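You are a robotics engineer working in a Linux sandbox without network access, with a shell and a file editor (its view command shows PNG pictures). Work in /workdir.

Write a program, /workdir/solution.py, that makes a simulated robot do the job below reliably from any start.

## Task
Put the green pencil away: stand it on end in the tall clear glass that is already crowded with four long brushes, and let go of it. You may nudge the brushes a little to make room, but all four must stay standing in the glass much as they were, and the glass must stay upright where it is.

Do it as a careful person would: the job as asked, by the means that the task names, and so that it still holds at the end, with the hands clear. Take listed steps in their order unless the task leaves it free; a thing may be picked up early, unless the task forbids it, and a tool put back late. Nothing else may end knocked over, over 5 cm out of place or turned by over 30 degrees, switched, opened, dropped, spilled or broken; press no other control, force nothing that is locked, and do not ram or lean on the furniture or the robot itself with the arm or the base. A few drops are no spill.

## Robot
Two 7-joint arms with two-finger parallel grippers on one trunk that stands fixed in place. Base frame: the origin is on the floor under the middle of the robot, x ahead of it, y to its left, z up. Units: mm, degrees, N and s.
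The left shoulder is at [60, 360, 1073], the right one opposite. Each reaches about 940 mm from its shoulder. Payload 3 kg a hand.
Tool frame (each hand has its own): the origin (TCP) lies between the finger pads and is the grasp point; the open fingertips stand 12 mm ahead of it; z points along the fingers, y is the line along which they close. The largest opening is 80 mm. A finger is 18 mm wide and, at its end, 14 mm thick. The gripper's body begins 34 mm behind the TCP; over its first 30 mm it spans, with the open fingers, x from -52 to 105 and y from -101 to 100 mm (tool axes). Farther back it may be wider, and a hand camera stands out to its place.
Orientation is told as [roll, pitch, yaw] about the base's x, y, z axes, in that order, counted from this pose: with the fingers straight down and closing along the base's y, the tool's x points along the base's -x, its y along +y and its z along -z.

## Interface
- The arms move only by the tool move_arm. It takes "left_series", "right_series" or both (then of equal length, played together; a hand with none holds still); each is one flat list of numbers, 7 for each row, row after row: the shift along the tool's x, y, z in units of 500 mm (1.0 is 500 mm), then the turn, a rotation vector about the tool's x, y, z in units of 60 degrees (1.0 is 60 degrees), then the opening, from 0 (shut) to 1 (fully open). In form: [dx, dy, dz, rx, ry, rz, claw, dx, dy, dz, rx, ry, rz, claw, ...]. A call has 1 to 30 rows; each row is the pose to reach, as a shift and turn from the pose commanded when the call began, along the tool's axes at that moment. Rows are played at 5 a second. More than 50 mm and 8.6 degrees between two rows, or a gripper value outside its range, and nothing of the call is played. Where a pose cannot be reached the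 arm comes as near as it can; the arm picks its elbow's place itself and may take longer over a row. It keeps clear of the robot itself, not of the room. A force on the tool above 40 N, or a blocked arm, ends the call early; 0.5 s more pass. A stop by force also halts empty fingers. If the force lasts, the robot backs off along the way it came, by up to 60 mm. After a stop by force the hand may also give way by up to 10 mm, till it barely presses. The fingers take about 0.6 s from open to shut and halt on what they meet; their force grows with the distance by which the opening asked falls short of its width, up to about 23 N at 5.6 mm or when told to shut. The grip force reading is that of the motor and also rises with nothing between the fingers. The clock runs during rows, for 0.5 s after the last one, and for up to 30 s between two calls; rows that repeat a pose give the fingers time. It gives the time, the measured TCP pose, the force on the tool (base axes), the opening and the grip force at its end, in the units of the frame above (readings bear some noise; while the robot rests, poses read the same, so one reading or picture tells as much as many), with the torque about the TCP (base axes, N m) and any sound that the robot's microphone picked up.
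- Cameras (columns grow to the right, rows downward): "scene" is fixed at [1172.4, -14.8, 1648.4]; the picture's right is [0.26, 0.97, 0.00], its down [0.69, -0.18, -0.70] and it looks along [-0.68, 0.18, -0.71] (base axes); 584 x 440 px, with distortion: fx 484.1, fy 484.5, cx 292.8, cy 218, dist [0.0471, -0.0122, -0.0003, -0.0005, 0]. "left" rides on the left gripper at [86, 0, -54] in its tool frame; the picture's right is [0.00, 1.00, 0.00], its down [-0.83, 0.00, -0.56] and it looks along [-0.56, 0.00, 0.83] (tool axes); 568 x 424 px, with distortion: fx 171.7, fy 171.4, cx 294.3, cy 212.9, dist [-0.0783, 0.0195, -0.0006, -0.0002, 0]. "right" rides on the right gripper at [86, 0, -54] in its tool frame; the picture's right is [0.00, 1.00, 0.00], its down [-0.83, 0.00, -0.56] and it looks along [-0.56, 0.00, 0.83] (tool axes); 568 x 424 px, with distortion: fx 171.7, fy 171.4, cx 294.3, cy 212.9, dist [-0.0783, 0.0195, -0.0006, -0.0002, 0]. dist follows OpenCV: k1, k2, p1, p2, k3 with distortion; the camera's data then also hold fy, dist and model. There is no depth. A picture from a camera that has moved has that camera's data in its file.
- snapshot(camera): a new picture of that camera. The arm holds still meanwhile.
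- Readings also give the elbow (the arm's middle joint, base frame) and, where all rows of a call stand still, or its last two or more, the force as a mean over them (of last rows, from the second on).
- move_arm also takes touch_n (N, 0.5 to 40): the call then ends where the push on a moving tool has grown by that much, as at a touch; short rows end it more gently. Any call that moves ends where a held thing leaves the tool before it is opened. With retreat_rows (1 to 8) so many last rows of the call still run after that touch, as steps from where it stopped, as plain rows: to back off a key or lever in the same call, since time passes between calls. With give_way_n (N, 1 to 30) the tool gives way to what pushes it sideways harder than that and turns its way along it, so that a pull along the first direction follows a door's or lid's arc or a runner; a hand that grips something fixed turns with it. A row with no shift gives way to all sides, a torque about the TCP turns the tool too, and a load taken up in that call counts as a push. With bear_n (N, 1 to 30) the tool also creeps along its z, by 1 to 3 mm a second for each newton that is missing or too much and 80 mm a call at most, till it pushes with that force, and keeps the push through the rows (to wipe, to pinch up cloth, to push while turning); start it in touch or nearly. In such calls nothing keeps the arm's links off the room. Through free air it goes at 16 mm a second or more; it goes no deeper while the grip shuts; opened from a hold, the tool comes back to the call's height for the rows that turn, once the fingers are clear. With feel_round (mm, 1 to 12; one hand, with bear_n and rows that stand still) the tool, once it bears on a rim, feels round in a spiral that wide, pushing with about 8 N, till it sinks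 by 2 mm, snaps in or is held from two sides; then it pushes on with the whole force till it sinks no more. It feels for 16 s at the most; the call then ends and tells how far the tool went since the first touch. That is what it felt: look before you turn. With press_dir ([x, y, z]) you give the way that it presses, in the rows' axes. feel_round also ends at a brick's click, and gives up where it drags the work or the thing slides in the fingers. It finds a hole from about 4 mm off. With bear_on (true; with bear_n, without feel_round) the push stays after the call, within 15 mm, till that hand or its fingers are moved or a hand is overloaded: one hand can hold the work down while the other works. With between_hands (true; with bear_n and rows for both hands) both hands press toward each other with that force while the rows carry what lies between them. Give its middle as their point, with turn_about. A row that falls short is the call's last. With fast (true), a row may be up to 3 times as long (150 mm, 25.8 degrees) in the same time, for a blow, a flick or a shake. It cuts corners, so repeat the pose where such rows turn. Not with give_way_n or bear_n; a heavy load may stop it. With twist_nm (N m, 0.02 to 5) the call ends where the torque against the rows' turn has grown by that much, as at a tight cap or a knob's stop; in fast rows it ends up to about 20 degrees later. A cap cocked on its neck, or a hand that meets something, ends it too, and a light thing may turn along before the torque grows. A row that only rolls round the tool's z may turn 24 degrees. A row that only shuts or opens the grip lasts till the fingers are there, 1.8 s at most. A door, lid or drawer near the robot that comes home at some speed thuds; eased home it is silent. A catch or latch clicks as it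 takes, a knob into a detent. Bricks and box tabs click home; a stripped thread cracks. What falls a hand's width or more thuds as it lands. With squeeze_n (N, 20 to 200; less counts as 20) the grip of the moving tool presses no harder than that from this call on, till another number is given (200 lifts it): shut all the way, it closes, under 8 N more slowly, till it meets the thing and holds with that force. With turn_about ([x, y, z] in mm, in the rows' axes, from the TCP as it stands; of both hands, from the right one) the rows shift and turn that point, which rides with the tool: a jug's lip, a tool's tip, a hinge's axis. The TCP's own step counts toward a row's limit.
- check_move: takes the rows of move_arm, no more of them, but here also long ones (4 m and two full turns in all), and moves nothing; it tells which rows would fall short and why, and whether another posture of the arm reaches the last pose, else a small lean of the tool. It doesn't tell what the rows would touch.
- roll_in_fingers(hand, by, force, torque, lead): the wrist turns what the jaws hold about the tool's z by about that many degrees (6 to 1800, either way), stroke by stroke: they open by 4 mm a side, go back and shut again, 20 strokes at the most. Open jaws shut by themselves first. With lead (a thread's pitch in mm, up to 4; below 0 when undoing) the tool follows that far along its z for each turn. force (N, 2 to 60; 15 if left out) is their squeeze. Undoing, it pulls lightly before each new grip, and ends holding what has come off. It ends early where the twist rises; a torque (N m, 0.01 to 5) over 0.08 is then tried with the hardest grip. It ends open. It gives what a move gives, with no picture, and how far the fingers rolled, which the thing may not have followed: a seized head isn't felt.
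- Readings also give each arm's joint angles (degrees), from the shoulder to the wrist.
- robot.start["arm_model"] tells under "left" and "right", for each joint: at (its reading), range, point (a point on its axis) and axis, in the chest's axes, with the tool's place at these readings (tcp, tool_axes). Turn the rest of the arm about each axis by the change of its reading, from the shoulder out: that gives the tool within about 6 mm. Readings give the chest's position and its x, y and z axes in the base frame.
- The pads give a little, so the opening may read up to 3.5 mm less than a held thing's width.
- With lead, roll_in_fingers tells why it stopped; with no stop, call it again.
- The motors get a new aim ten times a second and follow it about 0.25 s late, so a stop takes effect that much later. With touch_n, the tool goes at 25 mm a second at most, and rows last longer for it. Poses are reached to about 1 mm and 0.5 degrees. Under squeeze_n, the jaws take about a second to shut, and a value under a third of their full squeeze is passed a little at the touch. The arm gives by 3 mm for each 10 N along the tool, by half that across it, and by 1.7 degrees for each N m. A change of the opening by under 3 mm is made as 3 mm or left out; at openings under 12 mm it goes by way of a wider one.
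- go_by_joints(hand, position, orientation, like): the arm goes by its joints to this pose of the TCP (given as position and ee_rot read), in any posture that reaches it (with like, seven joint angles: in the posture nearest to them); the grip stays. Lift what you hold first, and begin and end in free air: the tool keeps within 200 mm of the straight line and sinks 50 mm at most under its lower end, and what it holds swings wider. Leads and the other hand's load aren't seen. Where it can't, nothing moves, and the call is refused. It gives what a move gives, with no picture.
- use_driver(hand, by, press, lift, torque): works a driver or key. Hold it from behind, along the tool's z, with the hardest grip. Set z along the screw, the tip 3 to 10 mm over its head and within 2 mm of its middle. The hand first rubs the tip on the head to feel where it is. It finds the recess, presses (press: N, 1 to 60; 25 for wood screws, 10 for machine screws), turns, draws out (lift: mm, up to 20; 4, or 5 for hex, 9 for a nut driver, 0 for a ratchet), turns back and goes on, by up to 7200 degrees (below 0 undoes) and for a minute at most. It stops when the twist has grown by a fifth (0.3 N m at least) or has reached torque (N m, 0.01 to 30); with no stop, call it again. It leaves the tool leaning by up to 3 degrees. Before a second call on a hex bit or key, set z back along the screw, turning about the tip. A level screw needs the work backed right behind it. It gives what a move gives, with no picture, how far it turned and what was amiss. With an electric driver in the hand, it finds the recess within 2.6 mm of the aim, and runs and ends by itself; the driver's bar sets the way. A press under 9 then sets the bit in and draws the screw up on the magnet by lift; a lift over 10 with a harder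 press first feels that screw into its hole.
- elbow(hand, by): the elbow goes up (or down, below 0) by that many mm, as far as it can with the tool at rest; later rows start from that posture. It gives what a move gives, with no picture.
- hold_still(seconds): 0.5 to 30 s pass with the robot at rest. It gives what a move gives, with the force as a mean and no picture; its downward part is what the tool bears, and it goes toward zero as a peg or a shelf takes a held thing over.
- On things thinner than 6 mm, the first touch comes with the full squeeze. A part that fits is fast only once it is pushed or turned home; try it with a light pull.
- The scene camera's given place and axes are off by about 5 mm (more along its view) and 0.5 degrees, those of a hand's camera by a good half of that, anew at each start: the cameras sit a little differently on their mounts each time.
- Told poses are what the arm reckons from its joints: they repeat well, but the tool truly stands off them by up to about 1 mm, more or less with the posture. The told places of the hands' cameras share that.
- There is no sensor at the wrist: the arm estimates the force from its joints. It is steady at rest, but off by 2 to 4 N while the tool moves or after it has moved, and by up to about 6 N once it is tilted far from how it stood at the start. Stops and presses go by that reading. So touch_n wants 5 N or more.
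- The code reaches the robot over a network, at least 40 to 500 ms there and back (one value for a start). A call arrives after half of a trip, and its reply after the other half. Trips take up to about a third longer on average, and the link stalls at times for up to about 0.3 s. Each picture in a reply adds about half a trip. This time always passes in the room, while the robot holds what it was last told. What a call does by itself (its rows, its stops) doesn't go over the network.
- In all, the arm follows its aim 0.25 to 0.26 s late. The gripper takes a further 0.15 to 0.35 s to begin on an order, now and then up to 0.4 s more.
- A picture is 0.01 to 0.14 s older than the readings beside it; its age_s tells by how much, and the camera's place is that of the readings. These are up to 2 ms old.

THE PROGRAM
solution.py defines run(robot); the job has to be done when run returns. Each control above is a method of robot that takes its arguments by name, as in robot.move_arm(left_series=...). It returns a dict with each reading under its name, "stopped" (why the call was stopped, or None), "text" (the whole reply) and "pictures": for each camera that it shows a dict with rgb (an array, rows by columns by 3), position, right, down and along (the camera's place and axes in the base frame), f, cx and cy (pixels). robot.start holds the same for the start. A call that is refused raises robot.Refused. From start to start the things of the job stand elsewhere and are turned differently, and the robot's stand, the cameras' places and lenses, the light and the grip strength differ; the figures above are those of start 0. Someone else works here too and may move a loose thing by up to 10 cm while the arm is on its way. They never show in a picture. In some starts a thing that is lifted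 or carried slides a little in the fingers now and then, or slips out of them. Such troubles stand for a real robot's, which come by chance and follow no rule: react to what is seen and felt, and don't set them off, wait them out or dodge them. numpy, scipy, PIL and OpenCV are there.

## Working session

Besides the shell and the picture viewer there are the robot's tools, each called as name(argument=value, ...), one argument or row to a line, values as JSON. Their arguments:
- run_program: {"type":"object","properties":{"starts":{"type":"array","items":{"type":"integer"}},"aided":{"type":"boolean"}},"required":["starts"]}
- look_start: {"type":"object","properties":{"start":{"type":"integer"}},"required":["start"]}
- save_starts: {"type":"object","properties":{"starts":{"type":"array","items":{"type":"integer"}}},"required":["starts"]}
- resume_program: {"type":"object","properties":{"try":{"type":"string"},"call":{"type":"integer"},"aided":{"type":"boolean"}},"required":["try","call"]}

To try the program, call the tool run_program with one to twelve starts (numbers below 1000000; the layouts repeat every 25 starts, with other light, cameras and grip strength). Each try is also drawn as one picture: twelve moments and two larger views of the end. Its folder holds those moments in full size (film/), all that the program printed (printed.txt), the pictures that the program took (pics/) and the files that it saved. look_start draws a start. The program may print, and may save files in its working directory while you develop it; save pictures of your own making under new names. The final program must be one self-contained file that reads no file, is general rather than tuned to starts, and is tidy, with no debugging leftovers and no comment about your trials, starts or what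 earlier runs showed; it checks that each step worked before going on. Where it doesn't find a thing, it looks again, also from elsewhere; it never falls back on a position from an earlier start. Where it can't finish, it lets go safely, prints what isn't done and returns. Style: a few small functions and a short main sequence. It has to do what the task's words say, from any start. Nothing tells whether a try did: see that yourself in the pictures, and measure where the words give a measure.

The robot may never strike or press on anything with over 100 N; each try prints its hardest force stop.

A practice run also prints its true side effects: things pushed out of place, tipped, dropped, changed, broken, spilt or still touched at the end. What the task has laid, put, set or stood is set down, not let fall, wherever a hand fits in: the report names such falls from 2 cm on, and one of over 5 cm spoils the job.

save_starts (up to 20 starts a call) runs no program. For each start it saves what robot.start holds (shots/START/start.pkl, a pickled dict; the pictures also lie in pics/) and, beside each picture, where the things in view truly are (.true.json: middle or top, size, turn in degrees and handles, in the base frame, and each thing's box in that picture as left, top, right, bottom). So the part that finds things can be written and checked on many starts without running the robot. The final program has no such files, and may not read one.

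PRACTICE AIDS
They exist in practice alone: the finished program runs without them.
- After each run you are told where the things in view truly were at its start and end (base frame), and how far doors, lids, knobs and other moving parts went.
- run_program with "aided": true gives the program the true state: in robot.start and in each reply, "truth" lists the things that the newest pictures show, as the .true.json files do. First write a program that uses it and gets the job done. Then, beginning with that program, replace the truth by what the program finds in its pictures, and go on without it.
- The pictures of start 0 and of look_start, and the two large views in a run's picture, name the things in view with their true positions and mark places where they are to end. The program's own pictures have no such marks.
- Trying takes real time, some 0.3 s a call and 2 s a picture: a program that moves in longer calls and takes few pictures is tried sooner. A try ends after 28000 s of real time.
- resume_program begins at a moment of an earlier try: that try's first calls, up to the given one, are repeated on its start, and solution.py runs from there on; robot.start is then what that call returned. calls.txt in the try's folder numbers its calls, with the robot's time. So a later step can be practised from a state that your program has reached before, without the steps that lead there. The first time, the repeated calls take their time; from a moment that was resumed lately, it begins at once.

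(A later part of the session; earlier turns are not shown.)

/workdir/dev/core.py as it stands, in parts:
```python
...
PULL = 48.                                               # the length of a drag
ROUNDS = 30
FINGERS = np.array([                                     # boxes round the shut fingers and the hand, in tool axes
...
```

run_program(
  starts=[469,452,453,458,461,464],
  aided=true,
)

```text
start 469: the program ran to its end; ended at 45 s after 22 calls; force stops 0; side effects: none; picture: runs/064_start469/film.png
truly, at the start (base frame, mm): pencil middle [719.0, -295.0, 804.0], turned -135.0 degrees; tall glass middle [738.0, -170.0, 875.0], turned -130.0 degrees; art brush middle [730.0, -189.0, 926.0], turned -111.0 degrees; art brush middle [742.0, -191.0, 926.0], turned -80.0 degrees; art brush middle [757.0, -182.0, 926.0], turned -32.0 degrees; art brush middle [758.0, -169.0, 924.0], turned -35.0 degrees
truly, at the end (base frame, mm): pencil middle [719.0, -295.0, 804.0], turned -135.0 degrees; tall glass middle [738.0, -170.0, 875.0], turned -130.0 degrees; art brush middle [730.0, -189.0, 926.0], turned -111.0 degrees; art brush middle [742.0, -191.0, 926.0], turned -80.0 degrees; art brush middle [757.0, -182.0, 926.0], turned -32.0 degrees; art brush middle [758.0, -169.0, 924.0], turned -35.0 degrees
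find_pencil [ 719.3 -296.8] -135 err 1.0 1.5 -0.4 [2.5s]
PRELUDE none
Not done: no safe way was found to take the pencil to the glass.

start 452: the program ran to its end; ended at 52 s after 23 calls; force stops 0; side effects: none; picture: runs/064_start452/film.png
truly, at the start (base frame, mm): pencil middle [811.0, -169.0, 804.0], turned -84.0 degrees; tall glass middle [770.0, 231.0, 875.0], turned -22.0 degrees; art brush middle [791.0, 230.0, 926.0], turned -3.0 degrees; art brush middle [789.0, 241.0, 926.0], turned 28.0 degrees; art brush middle [775.0, 252.0, 926.0], turned 76.0 degrees; art brush middle [763.0, 250.0, 924.0], turned 73.0 degrees
truly, at the end (base frame, mm): pencil middle [811.0, -169.0, 804.0], turned -84.0 degrees; tall glass middle [770.0, 231.0, 875.0], turned -22.0 degrees; art brush middle [791.0, 230.0, 926.0], turned -3.0 degrees; art brush middle [789.0, 241.0, 926.0], turned 28.0 degrees; art brush middle [775.0, 252.0, 926.0], turned 76.0 degrees; art brush middle [763.0, 250.0, 924.0], turned 73.0 degrees; eraser middle [729.0, -300.0, 806.0], turned -90.0 degrees
find_pencil [ 809.8 -170.6] -84 err 1.4 -1.4 -0.4 [2.6s]
PRELUDE none
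Not done: no safe way was found to take the pencil to the glass.

start 453: the program ran to its end; ended at 2000 s after 830 calls; force stops 0; side effects: none; picture: runs/064_start453/film.png
truly, at the start (base frame, mm): pencil middle [758.0, -169.0, 804.0], turned -56.0 degrees; tall glass middle [758.0, 225.0, 875.0], turned -80.0 degrees; art brush middle [768.0, 206.0, 926.0], turned -62.0 degrees; art brush middle [777.0, 214.0, 926.0], turned -30.0 degrees; art brush middle [779.0, 232.0, 926.0], turned 18.0 degrees; art brush middle [770.0, 241.0, 924.0], turned 14.0 degrees
truly, at the end (base frame, mm): pencil middle [747.0, 210.0, 899.0], turned 75.0 degrees; tall glass middle [758.0, 225.0, 875.0], turned -80.0 degrees; art brush middle [768.0, 206.0, 926.0], turned -62.0 degrees; art brush middle [777.0, 214.0, 926.0], turned -30.0 degrees; art brush middle [779.0, 232.0, 926.0], turned 17.0 degrees; art brush middle [770.0, 241.0, 924.0], turned 14.0 degrees
truly, parts that move: engraver emergency stop slides from 0 (shut) to 6 (open) mm: 0 at the start, 0 to 0 on the way, 0 at the end
75 err -3.4 1.7 0.4 [5.1s]
choose_plan DIRECT left slant 10 at [757.  27.] n5 to [739. 226.] way -59 checks 1 [0.7s]
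Trying again: the pencil has slipped out of the fingers
find_pencil [779.4 -25.9] -61 err -0.3 -0.5 0.5 [5.2s]
choose_plan DIRECT left slant 10 at [745.  37.] n5 to [739. 226.] way -59 checks 1 [0.6s]
Trying again: the pencil has slipped out of the fingers
find_pencil [777.7 -23.6] -62 err 0.4 -0.6 -0.3 [5.2s]
choose_plan DIRECT left slant 10 at [744.  40.] n5 to [739. 226.] way -59 checks 1 [0.6s]
see_sag 0.32578967652669116 inhand [2.5 0.4 0.7] sag 1.2 [0.1s]
Trying again: the pencil has slipped out of the fingers
find_pencil [802.2 -40.8] 111 err -0.3 -1.2 -0.2 [5.2s]
choose_plan RELAY left slant 22 at [790.  -9.] n3 to [766. -17.] way -75 checks 14 [3.7s]
Trying again: the pencil has slipped out of the fingers
find_pencil [801.5 -40.6] 111 err -0.4 0.6 -0.1 [5.2s]
choose_plan RELAY left slant 22 at [789.  -9.] n3 to [766. -17.] way -75 checks 16 [4.4s]
find_pencil [773.5 -46.3] 105 err 4.6 -0.8 0.0 [5.3s]
choose_plan RELAY right slant 12 at [774. -46.] n3 to [ 800. -100.] way -60 checks 7 [2.4s]
Trying again: the pencil has slipped out of the fingers
find_pencil [783.6 -78.2] 7 err 2.5 -0.5 -0.1 [5.3s]
choose_plan RELAY left slant -33 at [784. -78.] n3 to [825. 100.] way 45 checks 3 [1.4s]
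find_pencil [820.7 100.9] 45 err 0.4 3.7 0.4 [5.3s]
choose_plan DIRECT left slant 20 at [770.  50.] n5 to [739. 227.] way -59 checks 1 [0.7s]
Trying again: the pencil has slipped out of the fingers
find_pencil [ 780.4 -111.5] 91 err -0.5 -0.4 -0.3 [5.3s]
choose_plan RELAY right slant 0 at [ 780. -111.] n3 to [775. -50.] way 0 checks 3 [1.5s]
find_pencil [775.  -46.1] -75 err -3.7 1.0 -0.1 [5.4s]
choose_plan DIRECT left slant 20 at [756.  23.] n5 to [738. 227.] way -59 checks 1 [0.7s]
Trying again: the pencil has slipped out of the fingers
find_pencil [775.  -40.4] -75 err 0.4 -0.1 -0.3 [5.1s]
choose_plan DIRECT left slant 10 at [757.  29.] n5 to [739. 226.] way -59 checks 1 [0.7s]
Trying again: the pencil has slipped out of the fingers
find_pencil [ 761.8 -139. ] 81 err -3.0 -0.3 0.2 [5.1s]
choose_plan RELAY right slant 0 at [ 762. -139.] n3 to [775. -50.] way 0 checks 3 [1.4s]
find_pencil [774.5 -50.2] -75 err 0.1 -0.5 0.0 [4.9s]
choose_plan DIRECT left slant 20 at [756.  19.] n5 to [738. 227.] way -59 checks 1 [0.6s]
see_sag 0.2011923957525738 inhand [3.1 0.4 0.2] sag 1.3 [0.1s]
Done: the pencil stands in the glass, and the brushes are as they were.

start 458: the program ran to its end; ended at 336 s after 145 calls; force stops 0; side effects: none; picture: runs/064_start458/film.png
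truly, at the start (base frame, mm): pencil middle [668.0, -166.0, 804.0], turned 131.0 degrees; tall glass middle [810.0, 282.0, 875.0], turned 36.0 degrees; art brush middle [822.0, 299.0, 926.0], turned 54.0 degrees; art brush middle [811.0, 304.0, 926.0], turned 86.0 degrees; art brush middle [795.0, 298.0, 926.0], turned 134.0 degrees; art brush middle [790.0, 286.0, 924.0], turned 131.0 degrees
truly, at the end (base frame, mm): pencil middle [801.0, 273.0, 898.0], turned 26.0 degrees; tall glass middle [810.0, 282.0, 875.0], turned 36.0 degrees; art brush middle [822.0, 299.0, 926.0], turned 54.0 degrees; art brush middle [811.0, 304.0, 926.0], turned 86.0 degrees; art brush middle [795.0, 298.0, 926.0], turned 134.0 degrees; art brush middle [790.0, 286.0, 924.0], turned 130.0 degrees
truly, parts that move: engraver emergency stop slides from 0 (shut) to 6 (open) mm: 0 at the start, 0 to 0 on the way, 0 at the end; engraver hood turns from 0 (shut) to 135 (open) degrees: -0 at the start, -0 to -0 on the way, -0 at the end; engraver park button slides from 0 (shut) to 3 (open) mm: -0 at the start, -0 to -0 on the way, -0 at the end; right work clamp turns from 0 (shut) to 90 (open) degrees: 90 at the start, 90 to 90 on the way, 90 at the end
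find_pencil [ 667.2 -164.8] 131 err 1.4 -0.1 -0.1 [2.7s]
PRELUDE edge 620.0 to [ 975. -295.  816.] 3
Trying again: the pencil has slipped out of the fingers
find_pencil [ 668.8 -167.5] 131 err 1.9 -0.0 -0.5 [2.5s]
choose_plan RELAY left slant 12 at [ 669. -168.] n3 to [750.  50.] way 60 checks 4 [1.7s]
find_pencil [751.4  48. ] -120 err 0.7 0.9 -0.1 [2.5s]
choose_plan DIRECT left slant 10 at [787. 110.] n5 to [822. 268.] way 67 checks 1 [0.7s]
Trying again: the pencil has slipped out of the fingers
find_pencil [753.6  49.9] -120 err 1.2 0.2 -0.3 [2.5s]
choose_plan DIRECT left slant 10 at [790. 112.] n5 to [822. 268.] way 67 checks 1 [0.7s]
see_sag 2.724568469739281 inhand [1.8 0.2 4.6] sag 3.9 [0.1s]
Done: the pencil stands in the glass, and the brushes are as they were.

start 461: the program ran to its end; ended at 298 s after 132 calls; force stops 0; side effects: none; picture: runs/064_start461/film.png
truly, at the start (base frame, mm): pencil middle [774.0, -62.0, 804.0], turned 50.0 degrees; tall glass middle [697.0, 195.0, 875.0], turned -106.0 degrees; art brush middle [698.0, 174.0, 926.0], turned -88.0 degrees; art brush middle [709.0, 177.0, 926.0], turned -56.0 degrees; art brush middle [719.0, 192.0, 926.0], turned -8.0 degrees; art brush middle [715.0, 204.0, 924.0], turned -11.0 degrees; eraser middle [750.0, -298.0, 806.0], turned -90.0 degrees
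truly, at the end (base frame, mm): pencil middle [682.0, 184.0, 900.0], turned 49.0 degrees; tall glass middle [697.0, 195.0, 875.0], turned -106.0 degrees; art brush middle [698.0, 174.0, 926.0], turned -88.0 degrees; art brush middle [709.0, 177.0, 926.0], turned -56.0 degrees; art brush middle [719.0, 192.0, 926.0], turned -8.0 degrees; art brush middle [715.0, 204.0, 924.0], turned -12.0 degrees
truly, parts that move: engraver hood turns from 0 (shut) to 135 (open) degrees: -0 at the start, -0 to -0 on the way, -0 at the end; engraver park button slides from 0 (shut) to 3 (open) mm: -0 at the start, -0 to -0 on the way, -0 at the end; engraver emergency stop slides from 0 (shut) to 6 (open) mm: 0 at the start, 0 to 0 on the way, 0 at the end; engraver start button slides from 0 (shut) to 3 (open) mm: -0 at the start, -0 to -0 on the way, -0 at the end
find_pencil [773.8 -63.2] 50 err -1.1 -0.6 -0.4 [2.6s]
PRELUDE edge 620.0 to [ 983.9 -280.4  816. ] 13
find_pencil [ 992.9 -281.1] 13 err 8.6 -2.1 0.2 [7.0s]
choose_plan RELAY right slant 22 at [ 917. -299.] n3 to [736.  32.] way 60 checks 4 [1.5s]
find_pencil [773.   91.8] 60 err 0.3 -1.0 0.2 [2.5s]
choose_plan DIRECT left slant 20 at [737.  29.] n5 to [681. 201.] way -83 checks 1 [0.6s]
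see_sag 5.2496189283003405 inhand [1.7 1.4 7.3] sag 5.5 [0.1s]
Done: the pencil stands in the glass, and the brushes are as they were.

start 464: the program ran to its end; ended at 305 s after 127 calls; force stops 0; side effects: none; picture: runs/064_start464/film.png
truly, at the start (base frame, mm): pencil middle [818.0, 177.0, 804.0], turned 71.0 degrees; tall glass middle [684.0, 270.0, 875.0], turned -140.0 degrees; art brush middle [673.0, 252.0, 926.0], turned -121.0 degrees; art brush middle [684.0, 248.0, 926.0], turned -90.0 degrees; art brush middle [700.0, 255.0, 926.0], turned -42.0 degrees; art brush middle [704.0, 268.0, 924.0], turned -45.0 degrees
truly, at the end (base frame, mm): pencil middle [664.0, 272.0, 900.0], turned -9.0 degrees; tall glass middle [684.0, 270.0, 875.0], turned -140.0 degrees; art brush middle [673.0, 252.0, 926.0], turned -121.0 degrees; art brush middle [684.0, 248.0, 926.0], turned -90.0 degrees; art brush middle [700.0, 255.0, 926.0], turned -42.0 degrees; art brush middle [704.0, 268.0, 924.0], turned -45.0 degrees
truly, parts that move: engraver emergency stop slides from 0 (shut) to 6 (open) mm: 0 at the start, 0 to 0 on the way, 0 at the end
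find_pencil [815.9 176.2] 71 err -1.5 1.7 -0.2 [2.7s]
PRELUDE edge 615.0 to [ 984.6 -218.1  816. ] 10
find_pencil [ 998.6 -218.7] 10 err 12.1 -3.9 0.1 [5.0s]
choose_plan RELAY right slant -33 at [ 922. -232.] n3 to [732. 111.] way 30 checks 4 [1.8s]
find_pencil [789.8 143.8] 29 err -1.2 0.4 -0.6 [2.5s]
choose_plan DIRECT left slant 20 at [727. 108.] n5 to [670. 283.] way -113 checks 1 [0.8s]
see_sag 4.331400513995824 inhand [1.7 0.1 6.4] sag 5.0 [0.1s]
Done: the pencil stands in the glass, and the brushes are as they were.
```

```bash
cd /workdir; cp dev/core_v14.py solution.py
```

```text
(no output)
```

```bash
cd /workdir; md5sum solution.py dev/core.py; f=runs/064_start453/trace.txt; grep -c '^find_glass' $f; grep -c 'left the tool' $f; grep -E '^(choose_plan|PRELUDE|grip 0|see_sag)|left the tool|GLASS' $f | cut -c1-170 | sed -E 's/ +/ /g' | awk '/^grip/{next} /left the tool|err/{print "     ", $1,$2,$3,$4,$5,$6; next} {print}' | cut -c1-110 | head -80; grep -E 'left the tool' $f | head -3
```

```text
da30ebef03463f55a50d269f8470f4e4  solution.py
da30ebef03463f55a50d269f8470f4e4  dev/core.py
21
12
PRELUDE edge 670.0 to [1015.2 -282.7 816. ] 8
choose_plan DIRECT left slant 20 at [ 679. -164.] n5 to [739. 227.] way -59 checks 2 [0.6s]
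see_sag 0.22406801234344093 inhand [2.8 0.3 0.5] sag 1.4 [0.1s]
      stand_in_glass left [ 747.5 137.9 1220.6]
choose_plan RELAY right slant 12 at [767. -18.] n3 to [ 800. -100.] way -60 checks 8 [2.1s]
choose_plan DIRECT left slant 20 at [763. -43.] n5 to [738. 227.] way -59 checks 1 [0.6s]
      stand_in_glass left [762.9 -31.2 976.4] err
choose_plan DIRECT left slant 20 at [725. -30.] n5 to [739. 227.] way -59 checks 1 [0.7s]
      stand_in_glass left [ 753.9 -8.8 1129.9]
choose_plan RELAY right slant 0 at [773. -57.] n3 to [775. -50.] way 0 checks 3 [1.4s]
choose_plan DIRECT left slant 20 at [756. 24.] n5 to [739. 227.] way -59 checks 1 [0.6s]
      carry_out left [755.8 24.1 871.5] err
choose_plan DIRECT left slant 10 at [757. 27.] n5 to [739. 226.] way -59 checks 1 [0.7s]
      stand_in_glass left [758.2 23.7 935.5] err
choose_plan DIRECT left slant 10 at [745. 37.] n5 to [739. 226.] way -59 checks 1 [0.6s]
      carry_out left [745.2 36.9 864.3] err
choose_plan DIRECT left slant 10 at [744. 40.] n5 to [739. 226.] way -59 checks 1 [0.6s]
see_sag 0.32578967652669116 inhand [2.5 0.4 0.7] sag 1.2 [0.1s]
      stand_in_glass left [ 754.6 87.3 1220.4]
choose_plan RELAY left slant 22 at [790. -9.] n3 to [766. -17.] way -75 checks 14 [3.7s]
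      carry_out left [789.6 -9.6 844.2] err
choose_plan RELAY left slant 22 at [789. -9.] n3 to [766. -17.] way -75 checks 16 [4.4s]
choose_plan RELAY right slant 12 at [774. -46.] n3 to [ 800. -100.] way -60 checks 7 [2.4s]
      lay_down right [791.3 -81.5 844.2] err
choose_plan RELAY left slant -33 at [784. -78.] n3 to [825. 100.] way 45 checks 3 [1.4s]
choose_plan DIRECT left slant 20 at [770. 50.] n5 to [739. 227.] way -59 checks 1 [0.7s]
      stand_in_glass left [ 764.6 2.5 1217.6]
choose_plan RELAY right slant 0 at [ 780. -111.] n3 to [775. -50.] way 0 checks 3 [1.5s]
choose_plan DIRECT left slant 20 at [756. 23.] n5 to [738. 227.] way -59 checks 1 [0.7s]
      carry_out left [756.2 23.8 882.8] err
choose_plan DIRECT left slant 10 at [757. 29.] n5 to [739. 226.] way -59 checks 1 [0.7s]
      stand_in_glass left [ 765.2 0.9 1211.5]
choose_plan RELAY right slant 0 at [ 762. -139.] n3 to [775. -50.] way 0 checks 3 [1.4s]
choose_plan DIRECT left slant 20 at [756. 19.] n5 to [738. 227.] way -59 checks 1 [0.6s]
see_sag 0.2011923957525738 inhand [3.1 0.4 0.2] sag 1.3 [0.1s]
stand_in_glass left [ 747.5  137.9 1220.6] err [  9.  -89.2  84.3] [ 5 12  6 97 70 48 85] F [-2.7, 1.2, 0.3] open 0.0 t 221.9  inhand [-237.3   64.4  281.3] sag 18.1 stopped in row 5 (left hand): the held thing left the tool; the commanded pose is now the measured one
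stand_in_glass left [762.9 -31.2 976.4] err [  -2.1  -31.2 -243.6] [21 42  8 78 21 39 -2] F [-1.4, -1.4, 3.1] open 0.0 t 414.2  inhand [ 86.2  41.5 137.3] sag 69.1 stopped in row 7 (left hand): the held thing left the tool; the commanded pose is now the measured one
stand_in_glass left [ 753.9   -8.8 1129.9] err [-11.1  -8.8 -90.1] [14 28 13 84 37 41 71] F [-1.9, 1.0, 2.3] open 0.0 t 506.0  inhand [-75.7 129.2 232.5] sag 34.2 stopped in row 16 (left hand): the held thing left the tool; the commanded pose is now the measured one
```

```bash
cd /workdir; sed -i 's/^ROUNDS = 30$/ROUNDS = 50/' dev/core.py; cp dev/core.py dev/core_v15.py; cp dev/core.py solution.py; md5sum solution.py; python3 - <<'EOF'
import ast,re
s=open('solution.py').read(); t=ast.parse(s)
names=[n.name for n in ast.walk(t) if isinstance(n,(ast.FunctionDef,ast.ClassDef))]+[x.id for n in t.body if isinstance(n,ast.Assign) for tg in n.targets for x in ast.walk(tg) if isinstance(x,ast.Name)]
print('unused:',[n for n in names if len(re.findall(r'\b'+n+r'\b',s))<2], 'longest line',max(map(len,s.splitlines())), 'open(' in s)
EOF
```

```text
b6799f29a0db9134f1644214f177dde9  solution.py
unused: ['run', '__init__'] longest line 120 False
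```

run_program(
  starts=[499,500,501,502,503,504,505,506,507,508,509,510],
)

```text
start 499: the program ran to its end; ended at 217 s after 89 calls; force stops 0; side effects: none; picture: runs/065_start499/film.png
truly, at the start (base frame, mm): pencil middle [821.0, -124.0, 804.0], turned -26.0 degrees; tall glass middle [791.0, 50.0, 875.0], turned -109.0 degrees; art brush middle [791.0, 29.0, 926.0], turned -90.0 degrees; art brush middle [802.0, 32.0, 926.0], turned -59.0 degrees; art brush middle [813.0, 46.0, 926.0], turned -11.0 degrees; art brush middle [809.0, 58.0, 924.0], turned -14.0 degrees
truly, at the end (base frame, mm): pencil middle [772.0, 48.0, 900.0], turned -1.0 degrees; tall glass middle [791.0, 50.0, 875.0], turned -108.0 degrees; art brush middle [791.0, 29.0, 926.0], turned -90.0 degrees; art brush middle [802.0, 32.0, 926.0], turned -59.0 degrees; art brush middle [813.0, 46.0, 926.0], turned -11.0 degrees; art brush middle [809.0, 58.0, 924.0], turned -14.0 degrees
Done: the pencil stands in the glass, and the brushes are as they were.

start 500: the program ran to its end; ended at 143 s after 57 calls; force stops 0; side effects: none; picture: runs/065_start500/film.png
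truly, at the start (base frame, mm): pencil middle [631.0, -140.0, 804.0], turned -101.0 degrees; tall glass middle [641.0, 468.0, 875.0], turned -169.0 degrees; art brush middle [623.0, 458.0, 926.0], turned -151.0 degrees; art brush middle [631.0, 449.0, 926.0], turned -119.0 degrees; art brush middle [648.0, 447.0, 926.0], turned -71.0 degrees; art brush middle [657.0, 456.0, 924.0], turned -75.0 degrees; eraser middle [750.0, -83.0, 806.0], turned -90.0 degrees
truly, at the end (base frame, mm): pencil middle [634.0, 485.0, 899.0], turned -80.0 degrees; tall glass middle [641.0, 468.0, 875.0], turned -169.0 degrees; art brush middle [623.0, 458.0, 926.0], turned -151.0 degrees; art brush middle [631.0, 449.0, 926.0], turned -119.0 degrees; art brush middle [648.0, 447.0, 926.0], turned -71.0 degrees; art brush middle [657.0, 456.0, 924.0], turned -75.0 degrees
truly, parts that move: engraver emergency stop slides from 0 (shut) to 6 (open) mm: 0 at the start, 0 to 0 on the way, 0 at the end
Done: the pencil stands in the glass, and the brushes are as they were.

start 501: the program ran to its end; ended at 354 s after 153 calls; force stops 0; side effects: none; picture: runs/065_start501/film.png
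truly, at the start (base frame, mm): pencil middle [801.0, -37.0, 804.0], turned 116.0 degrees; tall glass middle [737.0, 202.0, 875.0], turned -31.0 degrees; art brush middle [757.0, 197.0, 926.0], turned -13.0 degrees; art brush middle [758.0, 209.0, 926.0], turned 18.0 degrees; art brush middle [746.0, 222.0, 926.0], turned 66.0 degrees; art brush middle [733.0, 221.0, 924.0], turned 63.0 degrees
truly, at the end (base frame, mm): pencil middle [721.0, 194.0, 899.0], turned 3.0 degrees; tall glass middle [737.0, 202.0, 875.0], turned -31.0 degrees; art brush middle [757.0, 197.0, 926.0], turned -13.0 degrees; art brush middle [758.0, 209.0, 926.0], turned 18.0 degrees; art brush middle [746.0, 222.0, 926.0], turned 66.0 degrees; art brush middle [733.0, 221.0, 924.0], turned 63.0 degrees
truly, parts that move: engraver hood turns from 0 (shut) to 135 (open) degrees: -0 at the start, -0 to -0 on the way, -0 at the end
Done: the pencil stands in the glass, and the brushes are as they were.

start 502: the program ran to its end; ended at 220 s after 90 calls; force stops 0; side effects: none; picture: runs/065_start502/film.png
truly, at the start (base frame, mm): pencil middle [811.0, -169.0, 804.0], turned -84.0 degrees; tall glass middle [770.0, 231.0, 875.0], turned -22.0 degrees; art brush middle [791.0, 229.0, 926.0], turned -3.0 degrees; art brush middle [789.0, 241.0, 926.0], turned 28.0 degrees; art brush middle [775.0, 252.0, 926.0], turned 76.0 degrees; art brush middle [763.0, 249.0, 924.0], turned 73.0 degrees
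truly, at the end (base frame, mm): pencil middle [768.0, 211.0, 900.0], turned 74.0 degrees; tall glass middle [770.0, 231.0, 875.0], turned -22.0 degrees; art brush middle [791.0, 229.0, 926.0], turned -3.0 degrees; art brush middle [789.0, 241.0, 926.0], turned 28.0 degrees; art brush middle [775.0, 252.0, 926.0], turned 76.0 degrees; art brush middle [763.0, 249.0, 924.0], turned 73.0 degrees; eraser middle [729.0, -300.0, 806.0], turned -90.0 degrees
truly, parts that move: engraver emergency stop slides from 0 (shut) to 6 (open) mm: 0 at the start, 0 to 0 on the way, 0 at the end
Done: the pencil stands in the glass, and the brushes are as they were.

start 503: the program ran to its end; ended at 209 s after 85 calls; force stops 0; side effects: none; picture: runs/065_start503/film.png
truly, at the start (base frame, mm): pencil middle [758.0, -169.0, 804.0], turned -56.0 degrees; tall glass middle [758.0, 225.0, 875.0], turned -80.0 degrees; art brush middle [768.0, 206.0, 926.0], turned -62.0 degrees; art brush middle [777.0, 214.0, 926.0], turned -30.0 degrees; art brush middle [779.0, 232.0, 926.0], turned 18.0 degrees; art brush middle [770.0, 241.0, 924.0], turned 14.0 degrees
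truly, at the end (base frame, mm): pencil middle [740.0, 217.0, 900.0], turned 7.0 degrees; tall glass middle [758.0, 225.0, 875.0], turned -80.0 degrees; art brush middle [768.0, 206.0, 926.0], turned -62.0 degrees; art brush middle [777.0, 214.0, 926.0], turned -30.0 degrees; art brush middle [779.0, 232.0, 926.0], turned 18.0 degrees; art brush middle [770.0, 241.0, 924.0], turned 14.0 degrees
truly, parts that move: engraver emergency stop slides from 0 (shut) to 6 (open) mm: 0 at the start, 0 to 0 on the way, 0 at the end
Trying again: the fingers did not shut on the pencil
Done: the pencil stands in the glass, and the brushes are as they were.

start 504: the program ran to its end; ended at 272 s after 110 calls; force stops 0; side effects: none; picture: runs/065_start504/film.png
truly, at the start (base frame, mm): pencil middle [766.0, -39.0, 804.0], turned -124.0 degrees; tall glass middle [772.0, 92.0, 875.0], turned 114.0 degrees; art brush middle [758.0, 107.0, 926.0], turned 133.0 degrees; art brush middle [751.0, 98.0, 926.0], turned 164.0 degrees; art brush middle [753.0, 80.0, 926.0], turned -148.0 degrees; art brush middle [764.0, 73.0, 924.0], turned -151.0 degrees
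truly, at the end (base frame, mm): pencil middle [784.0, 103.0, 899.0], turned -147.0 degrees; tall glass middle [772.0, 92.0, 875.0], turned 114.0 degrees; art brush middle [758.0, 107.0, 926.0], turned 133.0 degrees; art brush middle [751.0, 98.0, 926.0], turned 164.0 degrees; art brush middle [753.0, 80.0, 926.0], turned -148.0 degrees; art brush middle [764.0, 73.0, 924.0], turned -151.0 degrees
truly, parts that move: engraver emergency stop slides from 0 (shut) to 6 (open) mm: 0 at the start, 0 to 0 on the way, 0 at the end
Done: the pencil stands in the glass, and the brushes are as they were.

start 505: the program ran to its end; ended at 334 s after 240 calls; force stops 0; side effects: none; picture: runs/065_start505/film.png
truly, at the start (base frame, mm): pencil middle [698.0, 35.0, 804.0], turned 155.0 degrees; tall glass middle [762.0, -93.0, 875.0], turned 46.0 degrees; art brush middle [771.0, -74.0, 926.0], turned 64.0 degrees; art brush middle [760.0, -72.0, 926.0], turned 96.0 degrees; art brush middle [744.0, -80.0, 926.0], turned 144.0 degrees; art brush middle [742.0, -93.0, 924.0], turned 140.0 degrees
truly, at the end (base frame, mm): pencil middle [761.0, -108.0, 899.0], turned 80.0 degrees; tall glass middle [762.0, -93.0, 875.0], turned 46.0 degrees; art brush middle [771.0, -74.0, 926.0], turned 64.0 degrees; art brush middle [760.0, -72.0, 926.0], turned 96.0 degrees; art brush middle [744.0, -80.0, 926.0], turned 144.0 degrees; art brush middle [742.0, -93.0, 924.0], turned 140.0 degrees
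Trying again: the pencil has slipped out of the fingers
Done: the pencil stands in the glass, and the brushes are as they were.

start 506: the program ran to its end; ended at 216 s after 91 calls; force stops 0; side effects: none; picture: runs/065_start506/film.png
truly, at the start (base frame, mm): pencil middle [780.0, -80.0, 804.0], turned -141.0 degrees; tall glass middle [784.0, 171.0, 875.0], turned -89.0 degrees; art brush middle [791.0, 151.0, 926.0], turned -71.0 degrees; art brush middle [801.0, 157.0, 926.0], turned -40.0 degrees; art brush middle [806.0, 174.0, 926.0], turned 8.0 degrees; art brush middle [798.0, 185.0, 924.0], turned 5.0 degrees; eraser middle [800.0, -206.0, 806.0], turned -90.0 degrees
truly, at the end (base frame, mm): pencil middle [767.0, 162.0, 900.0], turned 25.0 degrees; tall glass middle [784.0, 171.0, 875.0], turned -89.0 degrees; art brush middle [791.0, 151.0, 926.0], turned -71.0 degrees; art brush middle [801.0, 157.0, 926.0], turned -40.0 degrees; art brush middle [806.0, 174.0, 926.0], turned 8.0 degrees; art brush middle [798.0, 185.0, 924.0], turned 5.0 degrees
truly, parts that move: engraver emergency stop slides from 0 (shut) to 6 (open) mm: 0 at the start, 0 to 0 on the way, 0 at the end
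Done: the pencil stands in the glass, and the brushes are as they were.

start 507: the program ran to its end; ended at 444 s after 174 calls; force stops 0; side effects: none; picture: runs/065_start507/film.png
truly, at the start (base frame, mm): pencil middle [779.0, 29.0, 804.0], turned -61.0 degrees; tall glass middle [859.0, 238.0, 875.0], turned -94.0 degrees; art brush middle [864.0, 218.0, 926.0], turned -76.0 degrees; art brush middle [875.0, 223.0, 926.0], turned -44.0 degrees; art brush middle [881.0, 240.0, 926.0], turned 4.0 degrees; art brush middle [874.0, 251.0, 924.0], turned 1.0 degrees
truly, at the end (base frame, mm): pencil middle [856.0, 251.0, 898.0], turned -106.0 degrees; tall glass middle [859.0, 238.0, 875.0], turned -94.0 degrees; art brush middle [864.0, 218.0, 926.0], turned -75.0 degrees; art brush middle [875.0, 223.0, 926.0], turned -44.0 degrees; art brush middle [881.0, 240.0, 926.0], turned 4.0 degrees; art brush middle [874.0, 251.0, 924.0], turned 1.0 degrees
truly, parts that move: engraver emergency stop slides from 0 (shut) to 6 (open) mm: 0 at the start, 0 to 0 on the way, 0 at the end; engraver hood turns from 0 (shut) to 135 (open) degrees: -0 at the start, -0 to -0 on the way, -0 at the end; engraver park button slides from 0 (shut) to 3 (open) mm: -0 at the start, -0 to -0 on the way, -0 at the end; engraver start button slides from 0 (shut) to 3 (open) mm: -0 at the start, -0 to -0 on the way, -0 at the end
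Trying again: the pencil has slipped out of the fingers
Trying again: the pencil has slipped out of the fingers
Trying again: the pencil has slipped out of the fingers
Done: the pencil stands in the glass, and the brushes are as they were.

start 508: the program ran to its end; ended at 201 s after 88 calls; force stops 0; side effects: none; picture: runs/065_start508/film.png
truly, at the start (base frame, mm): pencil middle [668.0, -166.0, 804.0], turned 131.0 degrees; tall glass middle [810.0, 282.0, 875.0], turned 36.0 degrees; art brush middle [822.0, 299.0, 926.0], turned 54.0 degrees; art brush middle [811.0, 303.0, 926.0], turned 86.0 degrees; art brush middle [795.0, 298.0, 926.0], turned 134.0 degrees; art brush middle [790.0, 286.0, 924.0], turned 131.0 degrees
truly, at the end (base frame, mm): pencil middle [826.0, 272.0, 900.0], turned 149.0 degrees; tall glass middle [810.0, 282.0, 875.0], turned 36.0 degrees; art brush middle [822.0, 299.0, 926.0], turned 54.0 degrees; art brush middle [811.0, 303.0, 926.0], turned 86.0 degrees; art brush middle [795.0, 298.0, 926.0], turned 133.0 degrees; art brush middle [790.0, 286.0, 924.0], turned 130.0 degrees
truly, parts that move: engraver emergency stop slides from 0 (shut) to 6 (open) mm: 0 at the start, 0 to 0 on the way, 0 at the end; engraver hood turns from 0 (shut) to 135 (open) degrees: -0 at the start, -0 to -0 on the way, -0 at the end; engraver park button slides from 0 (shut) to 3 (open) mm: -0 at the start, -0 to -0 on the way, -0 at the end
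Done: the pencil stands in the glass, and the brushes are as they were.

start 509: the program ran to its end; ended at 203 s after 88 calls; force stops 0; side effects: none; picture: runs/065_start509/film.png
truly, at the start (base frame, mm): pencil middle [791.0, -58.0, 804.0], turned -89.0 degrees; tall glass middle [707.0, -29.0, 875.0], turned 51.0 degrees; art brush middle [715.0, -10.0, 926.0], turned 69.0 degrees; art brush middle [703.0, -8.0, 926.0], turned 100.0 degrees; art brush middle [688.0, -17.0, 926.0], turned 148.0 degrees; art brush middle [687.0, -30.0, 924.0], turned 145.0 degrees; eraser middle [800.0, -280.0, 806.0], turned -90.0 degrees
truly, at the end (base frame, mm): pencil middle [714.0, -45.0, 899.0], turned 80.0 degrees; tall glass middle [707.0, -29.0, 875.0], turned 51.0 degrees; art brush middle [715.0, -9.0, 926.0], turned 69.0 degrees; art brush middle [703.0, -8.0, 926.0], turned 100.0 degrees; art brush middle [688.0, -17.0, 926.0], turned 148.0 degrees; art brush middle [687.0, -30.0, 924.0], turned 145.0 degrees
Done: the pencil stands in the glass, and the brushes are as they were.

start 510: the program ran to its end; ended at 337 s after 142 calls; force stops 0; side effects: none; picture: runs/065_start510/film.png
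truly, at the start (base frame, mm): pencil middle [745.0, -168.0, 804.0], turned 118.0 degrees; tall glass middle [808.0, 255.0, 875.0], turned -105.0 degrees; art brush middle [809.0, 234.0, 926.0], turned -87.0 degrees; art brush middle [820.0, 237.0, 926.0], turned -56.0 degrees; art brush middle [830.0, 252.0, 926.0], turned -8.0 degrees; art brush middle [826.0, 264.0, 924.0], turned -11.0 degrees
truly, at the end (base frame, mm): pencil middle [790.0, 248.0, 900.0], turned 32.0 degrees; tall glass middle [808.0, 255.0, 875.0], turned -105.0 degrees; art brush middle [809.0, 234.0, 926.0], turned -87.0 degrees; art brush middle [820.0, 237.0, 926.0], turned -56.0 degrees; art brush middle [830.0, 252.0, 926.0], turned -8.0 degrees; art brush middle [826.0, 264.0, 924.0], turned -11.0 degrees
truly, parts that move: engraver emergency stop slides from 0 (shut) to 6 (open) mm: 0 at the start, 0 to 0 on the way, 0 at the end; engraver hood turns from 0 (shut) to 135 (open) degrees: -0 at the start, -0 to -0 on the way, -0 at the end
Done: the pencil stands in the glass, and the brushes are as they were.
```

```bash
cd /workdir; md5sum solution.py dev/core_v15.py
```

```text
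b6799f29a0db9134f1644214f177dde9  solution.py
b6799f29a0db9134f1644214f177dde9  dev/core_v15.py
```

run_program(
  starts=[511,512,513,514,515,516,517],
)

```text
start 511: the program ran to its end; ended at 136 s after 55 calls; force stops 0; side effects: none; picture: runs/066_start511/film.png
truly, at the start (base frame, mm): pencil middle [774.0, -62.0, 804.0], turned 50.0 degrees; tall glass middle [697.0, 195.0, 875.0], turned -106.0 degrees; art brush middle [698.0, 174.0, 926.0], turned -88.0 degrees; art brush middle [709.0, 177.0, 926.0], turned -56.0 degrees; art brush middle [719.0, 192.0, 926.0], turned -8.0 degrees; art brush middle [715.0, 204.0, 924.0], turned -11.0 degrees
truly, at the end (base frame, mm): pencil middle [678.0, 192.0, 900.0], turned 9.0 degrees; tall glass middle [697.0, 195.0, 875.0], turned -106.0 degrees; art brush middle [698.0, 174.0, 926.0], turned -88.0 degrees; art brush middle [709.0, 177.0, 926.0], turned -56.0 degrees; art brush middle [719.0, 192.0, 926.0], turned -8.0 degrees; art brush middle [715.0, 204.0, 924.0], turned -12.0 degrees
truly, parts that move: engraver emergency stop slides from 0 (shut) to 6 (open) mm: 0 at the start, 0 to 0 on the way, 0 at the end
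Done: the pencil stands in the glass, and the brushes are as they were.

start 512: the program ran to its end; ended at 349 s after 160 calls; force stops 0; side effects: none; picture: runs/066_start512/film.png
truly, at the start (base frame, mm): pencil middle [740.0, -20.0, 804.0], turned -9.0 degrees; tall glass middle [782.0, -84.0, 875.0], turned -2.0 degrees; art brush middle [802.0, -78.0, 926.0], turned 16.0 degrees; art brush middle [796.0, -68.0, 926.0], turned 48.0 degrees; art brush middle [780.0, -62.0, 926.0], turned 96.0 degrees; art brush middle [769.0, -69.0, 924.0], turned 92.0 degrees
truly, at the end (base frame, mm): pencil middle [778.0, -102.0, 899.0], turned 56.0 degrees; tall glass middle [782.0, -84.0, 875.0], turned -2.0 degrees; art brush middle [802.0, -78.0, 926.0], turned 16.0 degrees; art brush middle [796.0, -68.0, 926.0], turned 48.0 degrees; art brush middle [780.0, -62.0, 926.0], turned 96.0 degrees; art brush middle [769.0, -69.0, 924.0], turned 92.0 degrees
truly, parts that move: engraver emergency stop slides from 0 (shut) to 6 (open) mm: 0 at the start, 0 to 0 on the way, 0 at the end
Trying again: the fingers did not shut on the pencil
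Done: the pencil stands in the glass, and the brushes are as they were.

start 513: the program ran to its end; ended at 219 s after 87 calls; force stops 0; side effects: none; picture: runs/066_start513/film.png
truly, at the start (base frame, mm): pencil middle [779.0, 81.0, 804.0], turned -48.0 degrees; tall glass middle [741.0, 231.0, 875.0], turned 65.0 degrees; art brush middle [744.0, 252.0, 926.0], turned 84.0 degrees; art brush middle [732.0, 251.0, 926.0], turned 115.0 degrees; art brush middle [720.0, 237.0, 926.0], turned 163.0 degrees; art brush middle [722.0, 225.0, 924.0], turned 160.0 degrees
truly, at the end (base frame, mm): pencil middle [744.0, 215.0, 899.0], turned 71.0 degrees; tall glass middle [741.0, 231.0, 875.0], turned 65.0 degrees; art brush middle [744.0, 252.0, 926.0], turned 84.0 degrees; art brush middle [732.0, 251.0, 926.0], turned 115.0 degrees; art brush middle [720.0, 237.0, 926.0], turned 163.0 degrees; art brush middle [722.0, 225.0, 924.0], turned 160.0 degrees
truly, parts that move: engraver emergency stop slides from 0 (shut) to 6 (open) mm: 0 at the start, 0 to 0 on the way, 0 at the end
Done: the pencil stands in the glass, and the brushes are as they were.

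start 514: the program ran to its end; ended at 121 s after 54 calls; force stops 0; side effects: none; picture: runs/066_start514/film.png
truly, at the start (base frame, mm): pencil middle [818.0, 177.0, 804.0], turned 71.0 degrees; tall glass middle [684.0, 270.0, 875.0], turned -140.0 degrees; art brush middle [673.0, 252.0, 926.0], turned -121.0 degrees; art brush middle [684.0, 248.0, 926.0], turned -90.0 degrees; art brush middle [700.0, 255.0, 926.0], turned -42.0 degrees; art brush middle [704.0, 268.0, 924.0], turned -45.0 degrees
truly, at the end (base frame, mm): pencil middle [666.0, 268.0, 899.0], turned 30.0 degrees; tall glass middle [684.0, 270.0, 875.0], turned -140.0 degrees; art brush middle [673.0, 252.0, 926.0], turned -121.0 degrees; art brush middle [684.0, 248.0, 926.0], turned -90.0 degrees; art brush middle [700.0, 255.0, 926.0], turned -42.0 degrees; art brush middle [704.0, 268.0, 924.0], turned -45.0 degrees
truly, parts that move: engraver emergency stop slides from 0 (shut) to 6 (open) mm: 0 at the start, 0 to 0 on the way, 0 at the end
Done: the pencil stands in the glass, and the brushes are as they were.

start 515: the program ran to its end; ended at 250 s after 111 calls; force stops 0; side effects: none; picture: runs/066_start515/film.png
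truly, at the start (base frame, mm): pencil middle [802.0, 44.0, 804.0], turned 36.0 degrees; tall glass middle [881.0, 269.0, 875.0], turned -123.0 degrees; art brush middle [876.0, 249.0, 926.0], turned -104.0 degrees; art brush middle [888.0, 248.0, 926.0], turned -73.0 degrees; art brush middle [901.0, 260.0, 926.0], turned -25.0 degrees; art brush middle [901.0, 272.0, 924.0], turned -28.0 degrees
truly, at the end (base frame, mm): pencil middle [867.0, 281.0, 899.0], turned -70.0 degrees; tall glass middle [881.0, 269.0, 875.0], turned -123.0 degrees; art brush middle [876.0, 249.0, 926.0], turned -104.0 degrees; art brush middle [888.0, 248.0, 926.0], turned -73.0 degrees; art brush middle [901.0, 260.0, 926.0], turned -25.0 degrees; art brush middle [901.0, 272.0, 924.0], turned -28.0 degrees
truly, parts that move: engraver emergency stop slides from 0 (shut) to 6 (open) mm: 0 at the start, 0 to 0 on the way, 0 at the end; engraver hood turns from 0 (shut) to 135 (open) degrees: -0 at the start, -0 to -0 on the way, -0 at the end
Trying again: the pencil has slipped out of the fingers
Trying again: the pencil has slipped out of the fingers
Done: the pencil stands in the glass, and the brushes are as they were.

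start 516: the program ran to its end; ended at 260 s after 118 calls; force stops 0; side effects: none; picture: runs/066_start516/film.png
truly, at the start (base frame, mm): pencil middle [795.0, -154.0, 804.0], turned 92.0 degrees; tall glass middle [891.0, -44.0, 875.0], turned -173.0 degrees; art brush middle [872.0, -53.0, 926.0], turned -154.0 degrees; art brush middle [879.0, -62.0, 926.0], turned -123.0 degrees; art brush middle [897.0, -65.0, 926.0], turned -75.0 degrees; art brush middle [906.0, -57.0, 924.0], turned -78.0 degrees
truly, at the end (base frame, mm): pencil middle [886.0, -30.0, 899.0], turned -64.0 degrees; tall glass middle [891.0, -44.0, 875.0], turned -172.0 degrees; art brush middle [872.0, -53.0, 926.0], turned -154.0 degrees; art brush middle [879.0, -62.0, 926.0], turned -123.0 degrees; art brush middle [897.0, -65.0, 926.0], turned -75.0 degrees; art brush middle [906.0, -57.0, 924.0], turned -78.0 degrees
Trying again: the fingers did not shut on the pencil
Done: the pencil stands in the glass, and the brushes are as they were.

start 517: the program ran to its end; ended at 296 s after 116 calls; force stops 0; side effects: none; picture: runs/066_start517/film.png
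truly, at the start (base frame, mm): pencil middle [726.0, -37.0, 804.0], turned 79.0 degrees; tall glass middle [933.0, 221.0, 875.0], turned -109.0 degrees; art brush middle [932.0, 200.0, 926.0], turned -91.0 degrees; art brush middle [944.0, 202.0, 926.0], turned -60.0 degrees; art brush middle [955.0, 216.0, 926.0], turned -12.0 degrees; art brush middle [951.0, 229.0, 924.0], turned -15.0 degrees
truly, at the end (base frame, mm): pencil middle [915.0, 224.0, 900.0], turned -24.0 degrees; tall glass middle [933.0, 221.0, 875.0], turned -109.0 degrees; art brush middle [932.0, 200.0, 926.0], turned -91.0 degrees; art brush middle [944.0, 202.0, 926.0], turned -60.0 degrees; art brush middle [955.0, 216.0, 926.0], turned -12.0 degrees; art brush middle [951.0, 229.0, 924.0], turned -15.0 degrees
truly, parts that move: engraver emergency stop slides from 0 (shut) to 6 (open) mm: 0 at the start, 0 to 0 on the way, 0 at the end; engraver park button slides from 0 (shut) to 3 (open) mm: -0 at the start, -0 to -0 on the way, -0 at the end; engraver start button slides from 0 (shut) to 3 (open) mm: -0 at the start, -0 to -0 on the way, -0 at the end; engraver hood turns from 0 (shut) to 135 (open) degrees: -0 at the start, -0 to -0 on the way, -0 at the end; right work clamp turns from 0 (shut) to 90 (open) degrees: 90 at the start, 90 to 90 on the way, 90 at the end
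Trying again: the pencil has slipped out of the fingers
Trying again: stopped in row 1 (left hand): the held thing left the tool; the commanded pose is now the measured one
Trying again: the pencil has slipped out of the fingers
Done: the pencil stands in the glass, and the brushes are as they were.
```

run_program(
  starts=[518,519,520,521,522,523],
)

```text
start 518: the program ran to its end; ended at 135 s after 61 calls; force stops 0; side effects: none; picture: runs/067_start518/film.png
truly, at the start (base frame, mm): pencil middle [697.0, -104.0, 804.0], turned -113.0 degrees; tall glass middle [741.0, 278.0, 875.0], turned -55.0 degrees; art brush middle [758.0, 265.0, 926.0], turned -36.0 degrees; art brush middle [763.0, 276.0, 926.0], turned -5.0 degrees; art brush middle [757.0, 293.0, 926.0], turned 43.0 degrees; art brush middle [745.0, 297.0, 924.0], turned 40.0 degrees
truly, at the end (base frame, mm): pencil middle [729.0, 261.0, 900.0], turned 68.0 degrees; tall glass middle [741.0, 278.0, 875.0], turned -55.0 degrees; art brush middle [758.0, 265.0, 926.0], turned -36.0 degrees; art brush middle [763.0, 276.0, 926.0], turned -5.0 degrees; art brush middle [757.0, 293.0, 926.0], turned 43.0 degrees; art brush middle [745.0, 297.0, 924.0], turned 40.0 degrees
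truly, parts that move: engraver emergency stop slides from 0 (shut) to 6 (open) mm: 0 at the start, 0 to 0 on the way, 0 at the end
Done: the pencil stands in the glass, and the brushes are as they were.

start 519: the program ran to its end; ended at 317 s after 129 calls; force stops 0; side effects: none; picture: runs/067_start519/film.png
truly, at the start (base frame, mm): pencil middle [719.0, -295.0, 804.0], turned -135.0 degrees; tall glass middle [738.0, -170.0, 875.0], turned -130.0 degrees; art brush middle [730.0, -190.0, 926.0], turned -112.0 degrees; art brush middle [742.0, -191.0, 926.0], turned -80.0 degrees; art brush middle [757.0, -182.0, 926.0], turned -32.0 degrees; art brush middle [758.0, -169.0, 924.0], turned -35.0 degrees
truly, at the end (base frame, mm): pencil middle [721.0, -162.0, 899.0], turned -35.0 degrees; tall glass middle [738.0, -170.0, 875.0], turned -130.0 degrees; art brush middle [730.0, -190.0, 926.0], turned -111.0 degrees; art brush middle [742.0, -191.0, 926.0], turned -80.0 degrees; art brush middle [757.0, -182.0, 926.0], turned -32.0 degrees; art brush middle [758.0, -169.0, 924.0], turned -35.0 degrees
Trying again: the glass has moved
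Done: the pencil stands in the glass, and the brushes are as they were.

start 520: the program ran to its end; ended at 136 s after 56 calls; force stops 0; side effects: none; picture: runs/067_start520/film.png
truly, at the start (base frame, mm): pencil middle [674.0, -125.0, 804.0], turned 62.0 degrees; tall glass middle [769.0, 325.0, 875.0], turned -69.0 degrees; art brush middle [782.0, 308.0, 926.0], turned -51.0 degrees; art brush middle [789.0, 318.0, 926.0], turned -20.0 degrees; art brush middle [788.0, 335.0, 926.0], turned 28.0 degrees; art brush middle [778.0, 343.0, 924.0], turned 25.0 degrees
truly, at the end (base frame, mm): pencil middle [752.0, 327.0, 899.0], turned -38.0 degrees; tall glass middle [769.0, 325.0, 875.0], turned -69.0 degrees; art brush middle [782.0, 308.0, 926.0], turned -51.0 degrees; art brush middle [789.0, 318.0, 926.0], turned -20.0 degrees; art brush middle [788.0, 335.0, 926.0], turned 28.0 degrees; art brush middle [778.0, 343.0, 924.0], turned 25.0 degrees
truly, parts that move: engraver emergency stop slides from 0 (shut) to 6 (open) mm: 0 at the start, 0 to 0 on the way, 0 at the end; engraver hood turns from 0 (shut) to 135 (open) degrees: -0 at the start, -0 to -0 on the way, -0 at the end; engraver park button slides from 0 (shut) to 3 (open) mm: -0 at the start, -0 to -0 on the way, -0 at the end; engraver start button slides from 0 (shut) to 3 (open) mm: -0 at the start, -0 to -0 on the way, -0 at the end
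Done: the pencil stands in the glass, and the brushes are as they were.

start 521: the program ran to its end; ended at 206 s after 92 calls; force stops 0; side effects: none; picture: runs/067_start521/film.png
truly, at the start (base frame, mm): pencil middle [922.0, -112.0, 804.0], turned 15.0 degrees; tall glass middle [894.0, 66.0, 875.0], turned -80.0 degrees; art brush middle [904.0, 47.0, 926.0], turned -62.0 degrees; art brush middle [913.0, 55.0, 926.0], turned -30.0 degrees; art brush middle [915.0, 73.0, 926.0], turned 17.0 degrees; art brush middle [906.0, 82.0, 924.0], turned 14.0 degrees
truly, at the end (base frame, mm): pencil middle [879.0, 54.0, 900.0], turned 37.0 degrees; tall glass middle [894.0, 66.0, 875.0], turned -80.0 degrees; art brush middle [904.0, 47.0, 926.0], turned -62.0 degrees; art brush middle [913.0, 55.0, 926.0], turned -30.0 degrees; art brush middle [915.0, 72.0, 926.0], turned 17.0 degrees; art brush middle [906.0, 82.0, 924.0], turned 14.0 degrees
Done: the pencil stands in the glass, and the brushes are as they were.

start 522: the program ran to its end; ended at 430 s after 159 calls; force stops 0; side effects: none; picture: runs/067_start522/film.png
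truly, at the start (base frame, mm): pencil middle [826.0, -114.0, 804.0], turned 78.0 degrees; tall glass middle [774.0, 191.0, 875.0], turned 123.0 degrees; art brush middle [758.0, 204.0, 926.0], turned 141.0 degrees; art brush middle [753.0, 194.0, 926.0], turned 172.0 degrees; art brush middle [757.0, 177.0, 926.0], turned -140.0 degrees; art brush middle [769.0, 172.0, 924.0], turned -143.0 degrees; eraser middle [750.0, -359.0, 806.0], turned -90.0 degrees
truly, at the end (base frame, mm): pencil middle [787.0, 200.0, 899.0], turned -141.0 degrees; tall glass middle [774.0, 191.0, 875.0], turned 123.0 degrees; art brush middle [758.0, 204.0, 926.0], turned 141.0 degrees; art brush middle [753.0, 194.0, 926.0], turned 172.0 degrees; art brush middle [757.0, 177.0, 926.0], turned -140.0 degrees; art brush middle [769.0, 172.0, 924.0], turned -143.0 degrees; eraser middle [750.0, -359.0, 806.0], turned -90.0 degrees
truly, parts that move: engraver emergency stop slides from 0 (shut) to 6 (open) mm: 0 at the start, 0 to 0 on the way, 0 at the end; engraver hood turns from 0 (shut) to 135 (open) degrees: -0 at the start, -0 to -0 on the way, -0 at the end; engraver park button slides from 0 (shut) to 3 (open) mm: -0 at the start, -0 to -0 on the way, -0 at the end; engraver start button slides from 0 (shut) to 3 (open) mm: -0 at the start, -0 to -0 on the way, -0 at the end; engraver power switch turns from -12 (shut) to 12 (open) degrees: -12 at the start, -12 to -12 on the way, -12 at the end
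Done: the pencil stands in the glass, and the brushes are as they were.

start 523: the program ran to its end; ended at 391 s after 157 calls; force stops 0; side effects: none; picture: runs/067_start523/film.png
truly, at the start (base frame, mm): pencil middle [798.0, -63.0, 804.0], turned -6.0 degrees; tall glass middle [801.0, 46.0, 875.0], turned -57.0 degrees; art brush middle [817.0, 33.0, 926.0], turned -39.0 degrees; art brush middle [822.0, 43.0, 926.0], turned -7.0 degrees; art brush middle [818.0, 60.0, 926.0], turned 41.0 degrees; art brush middle [806.0, 65.0, 924.0], turned 37.0 degrees
truly, at the end (base frame, mm): pencil middle [785.0, 46.0, 899.0], turned -25.0 degrees; tall glass middle [801.0, 46.0, 875.0], turned -57.0 degrees; art brush middle [817.0, 33.0, 926.0], turned -39.0 degrees; art brush middle [822.0, 43.0, 926.0], turned -7.0 degrees; art brush middle [818.0, 60.0, 926.0], turned 41.0 degrees; art brush middle [806.0, 65.0, 924.0], turned 37.0 degrees
Trying again: the fingers did not shut on the pencil
Trying again: the pencil has slipped out of the fingers
Done: the pencil stands in the glass, and the brushes are as they were.
```

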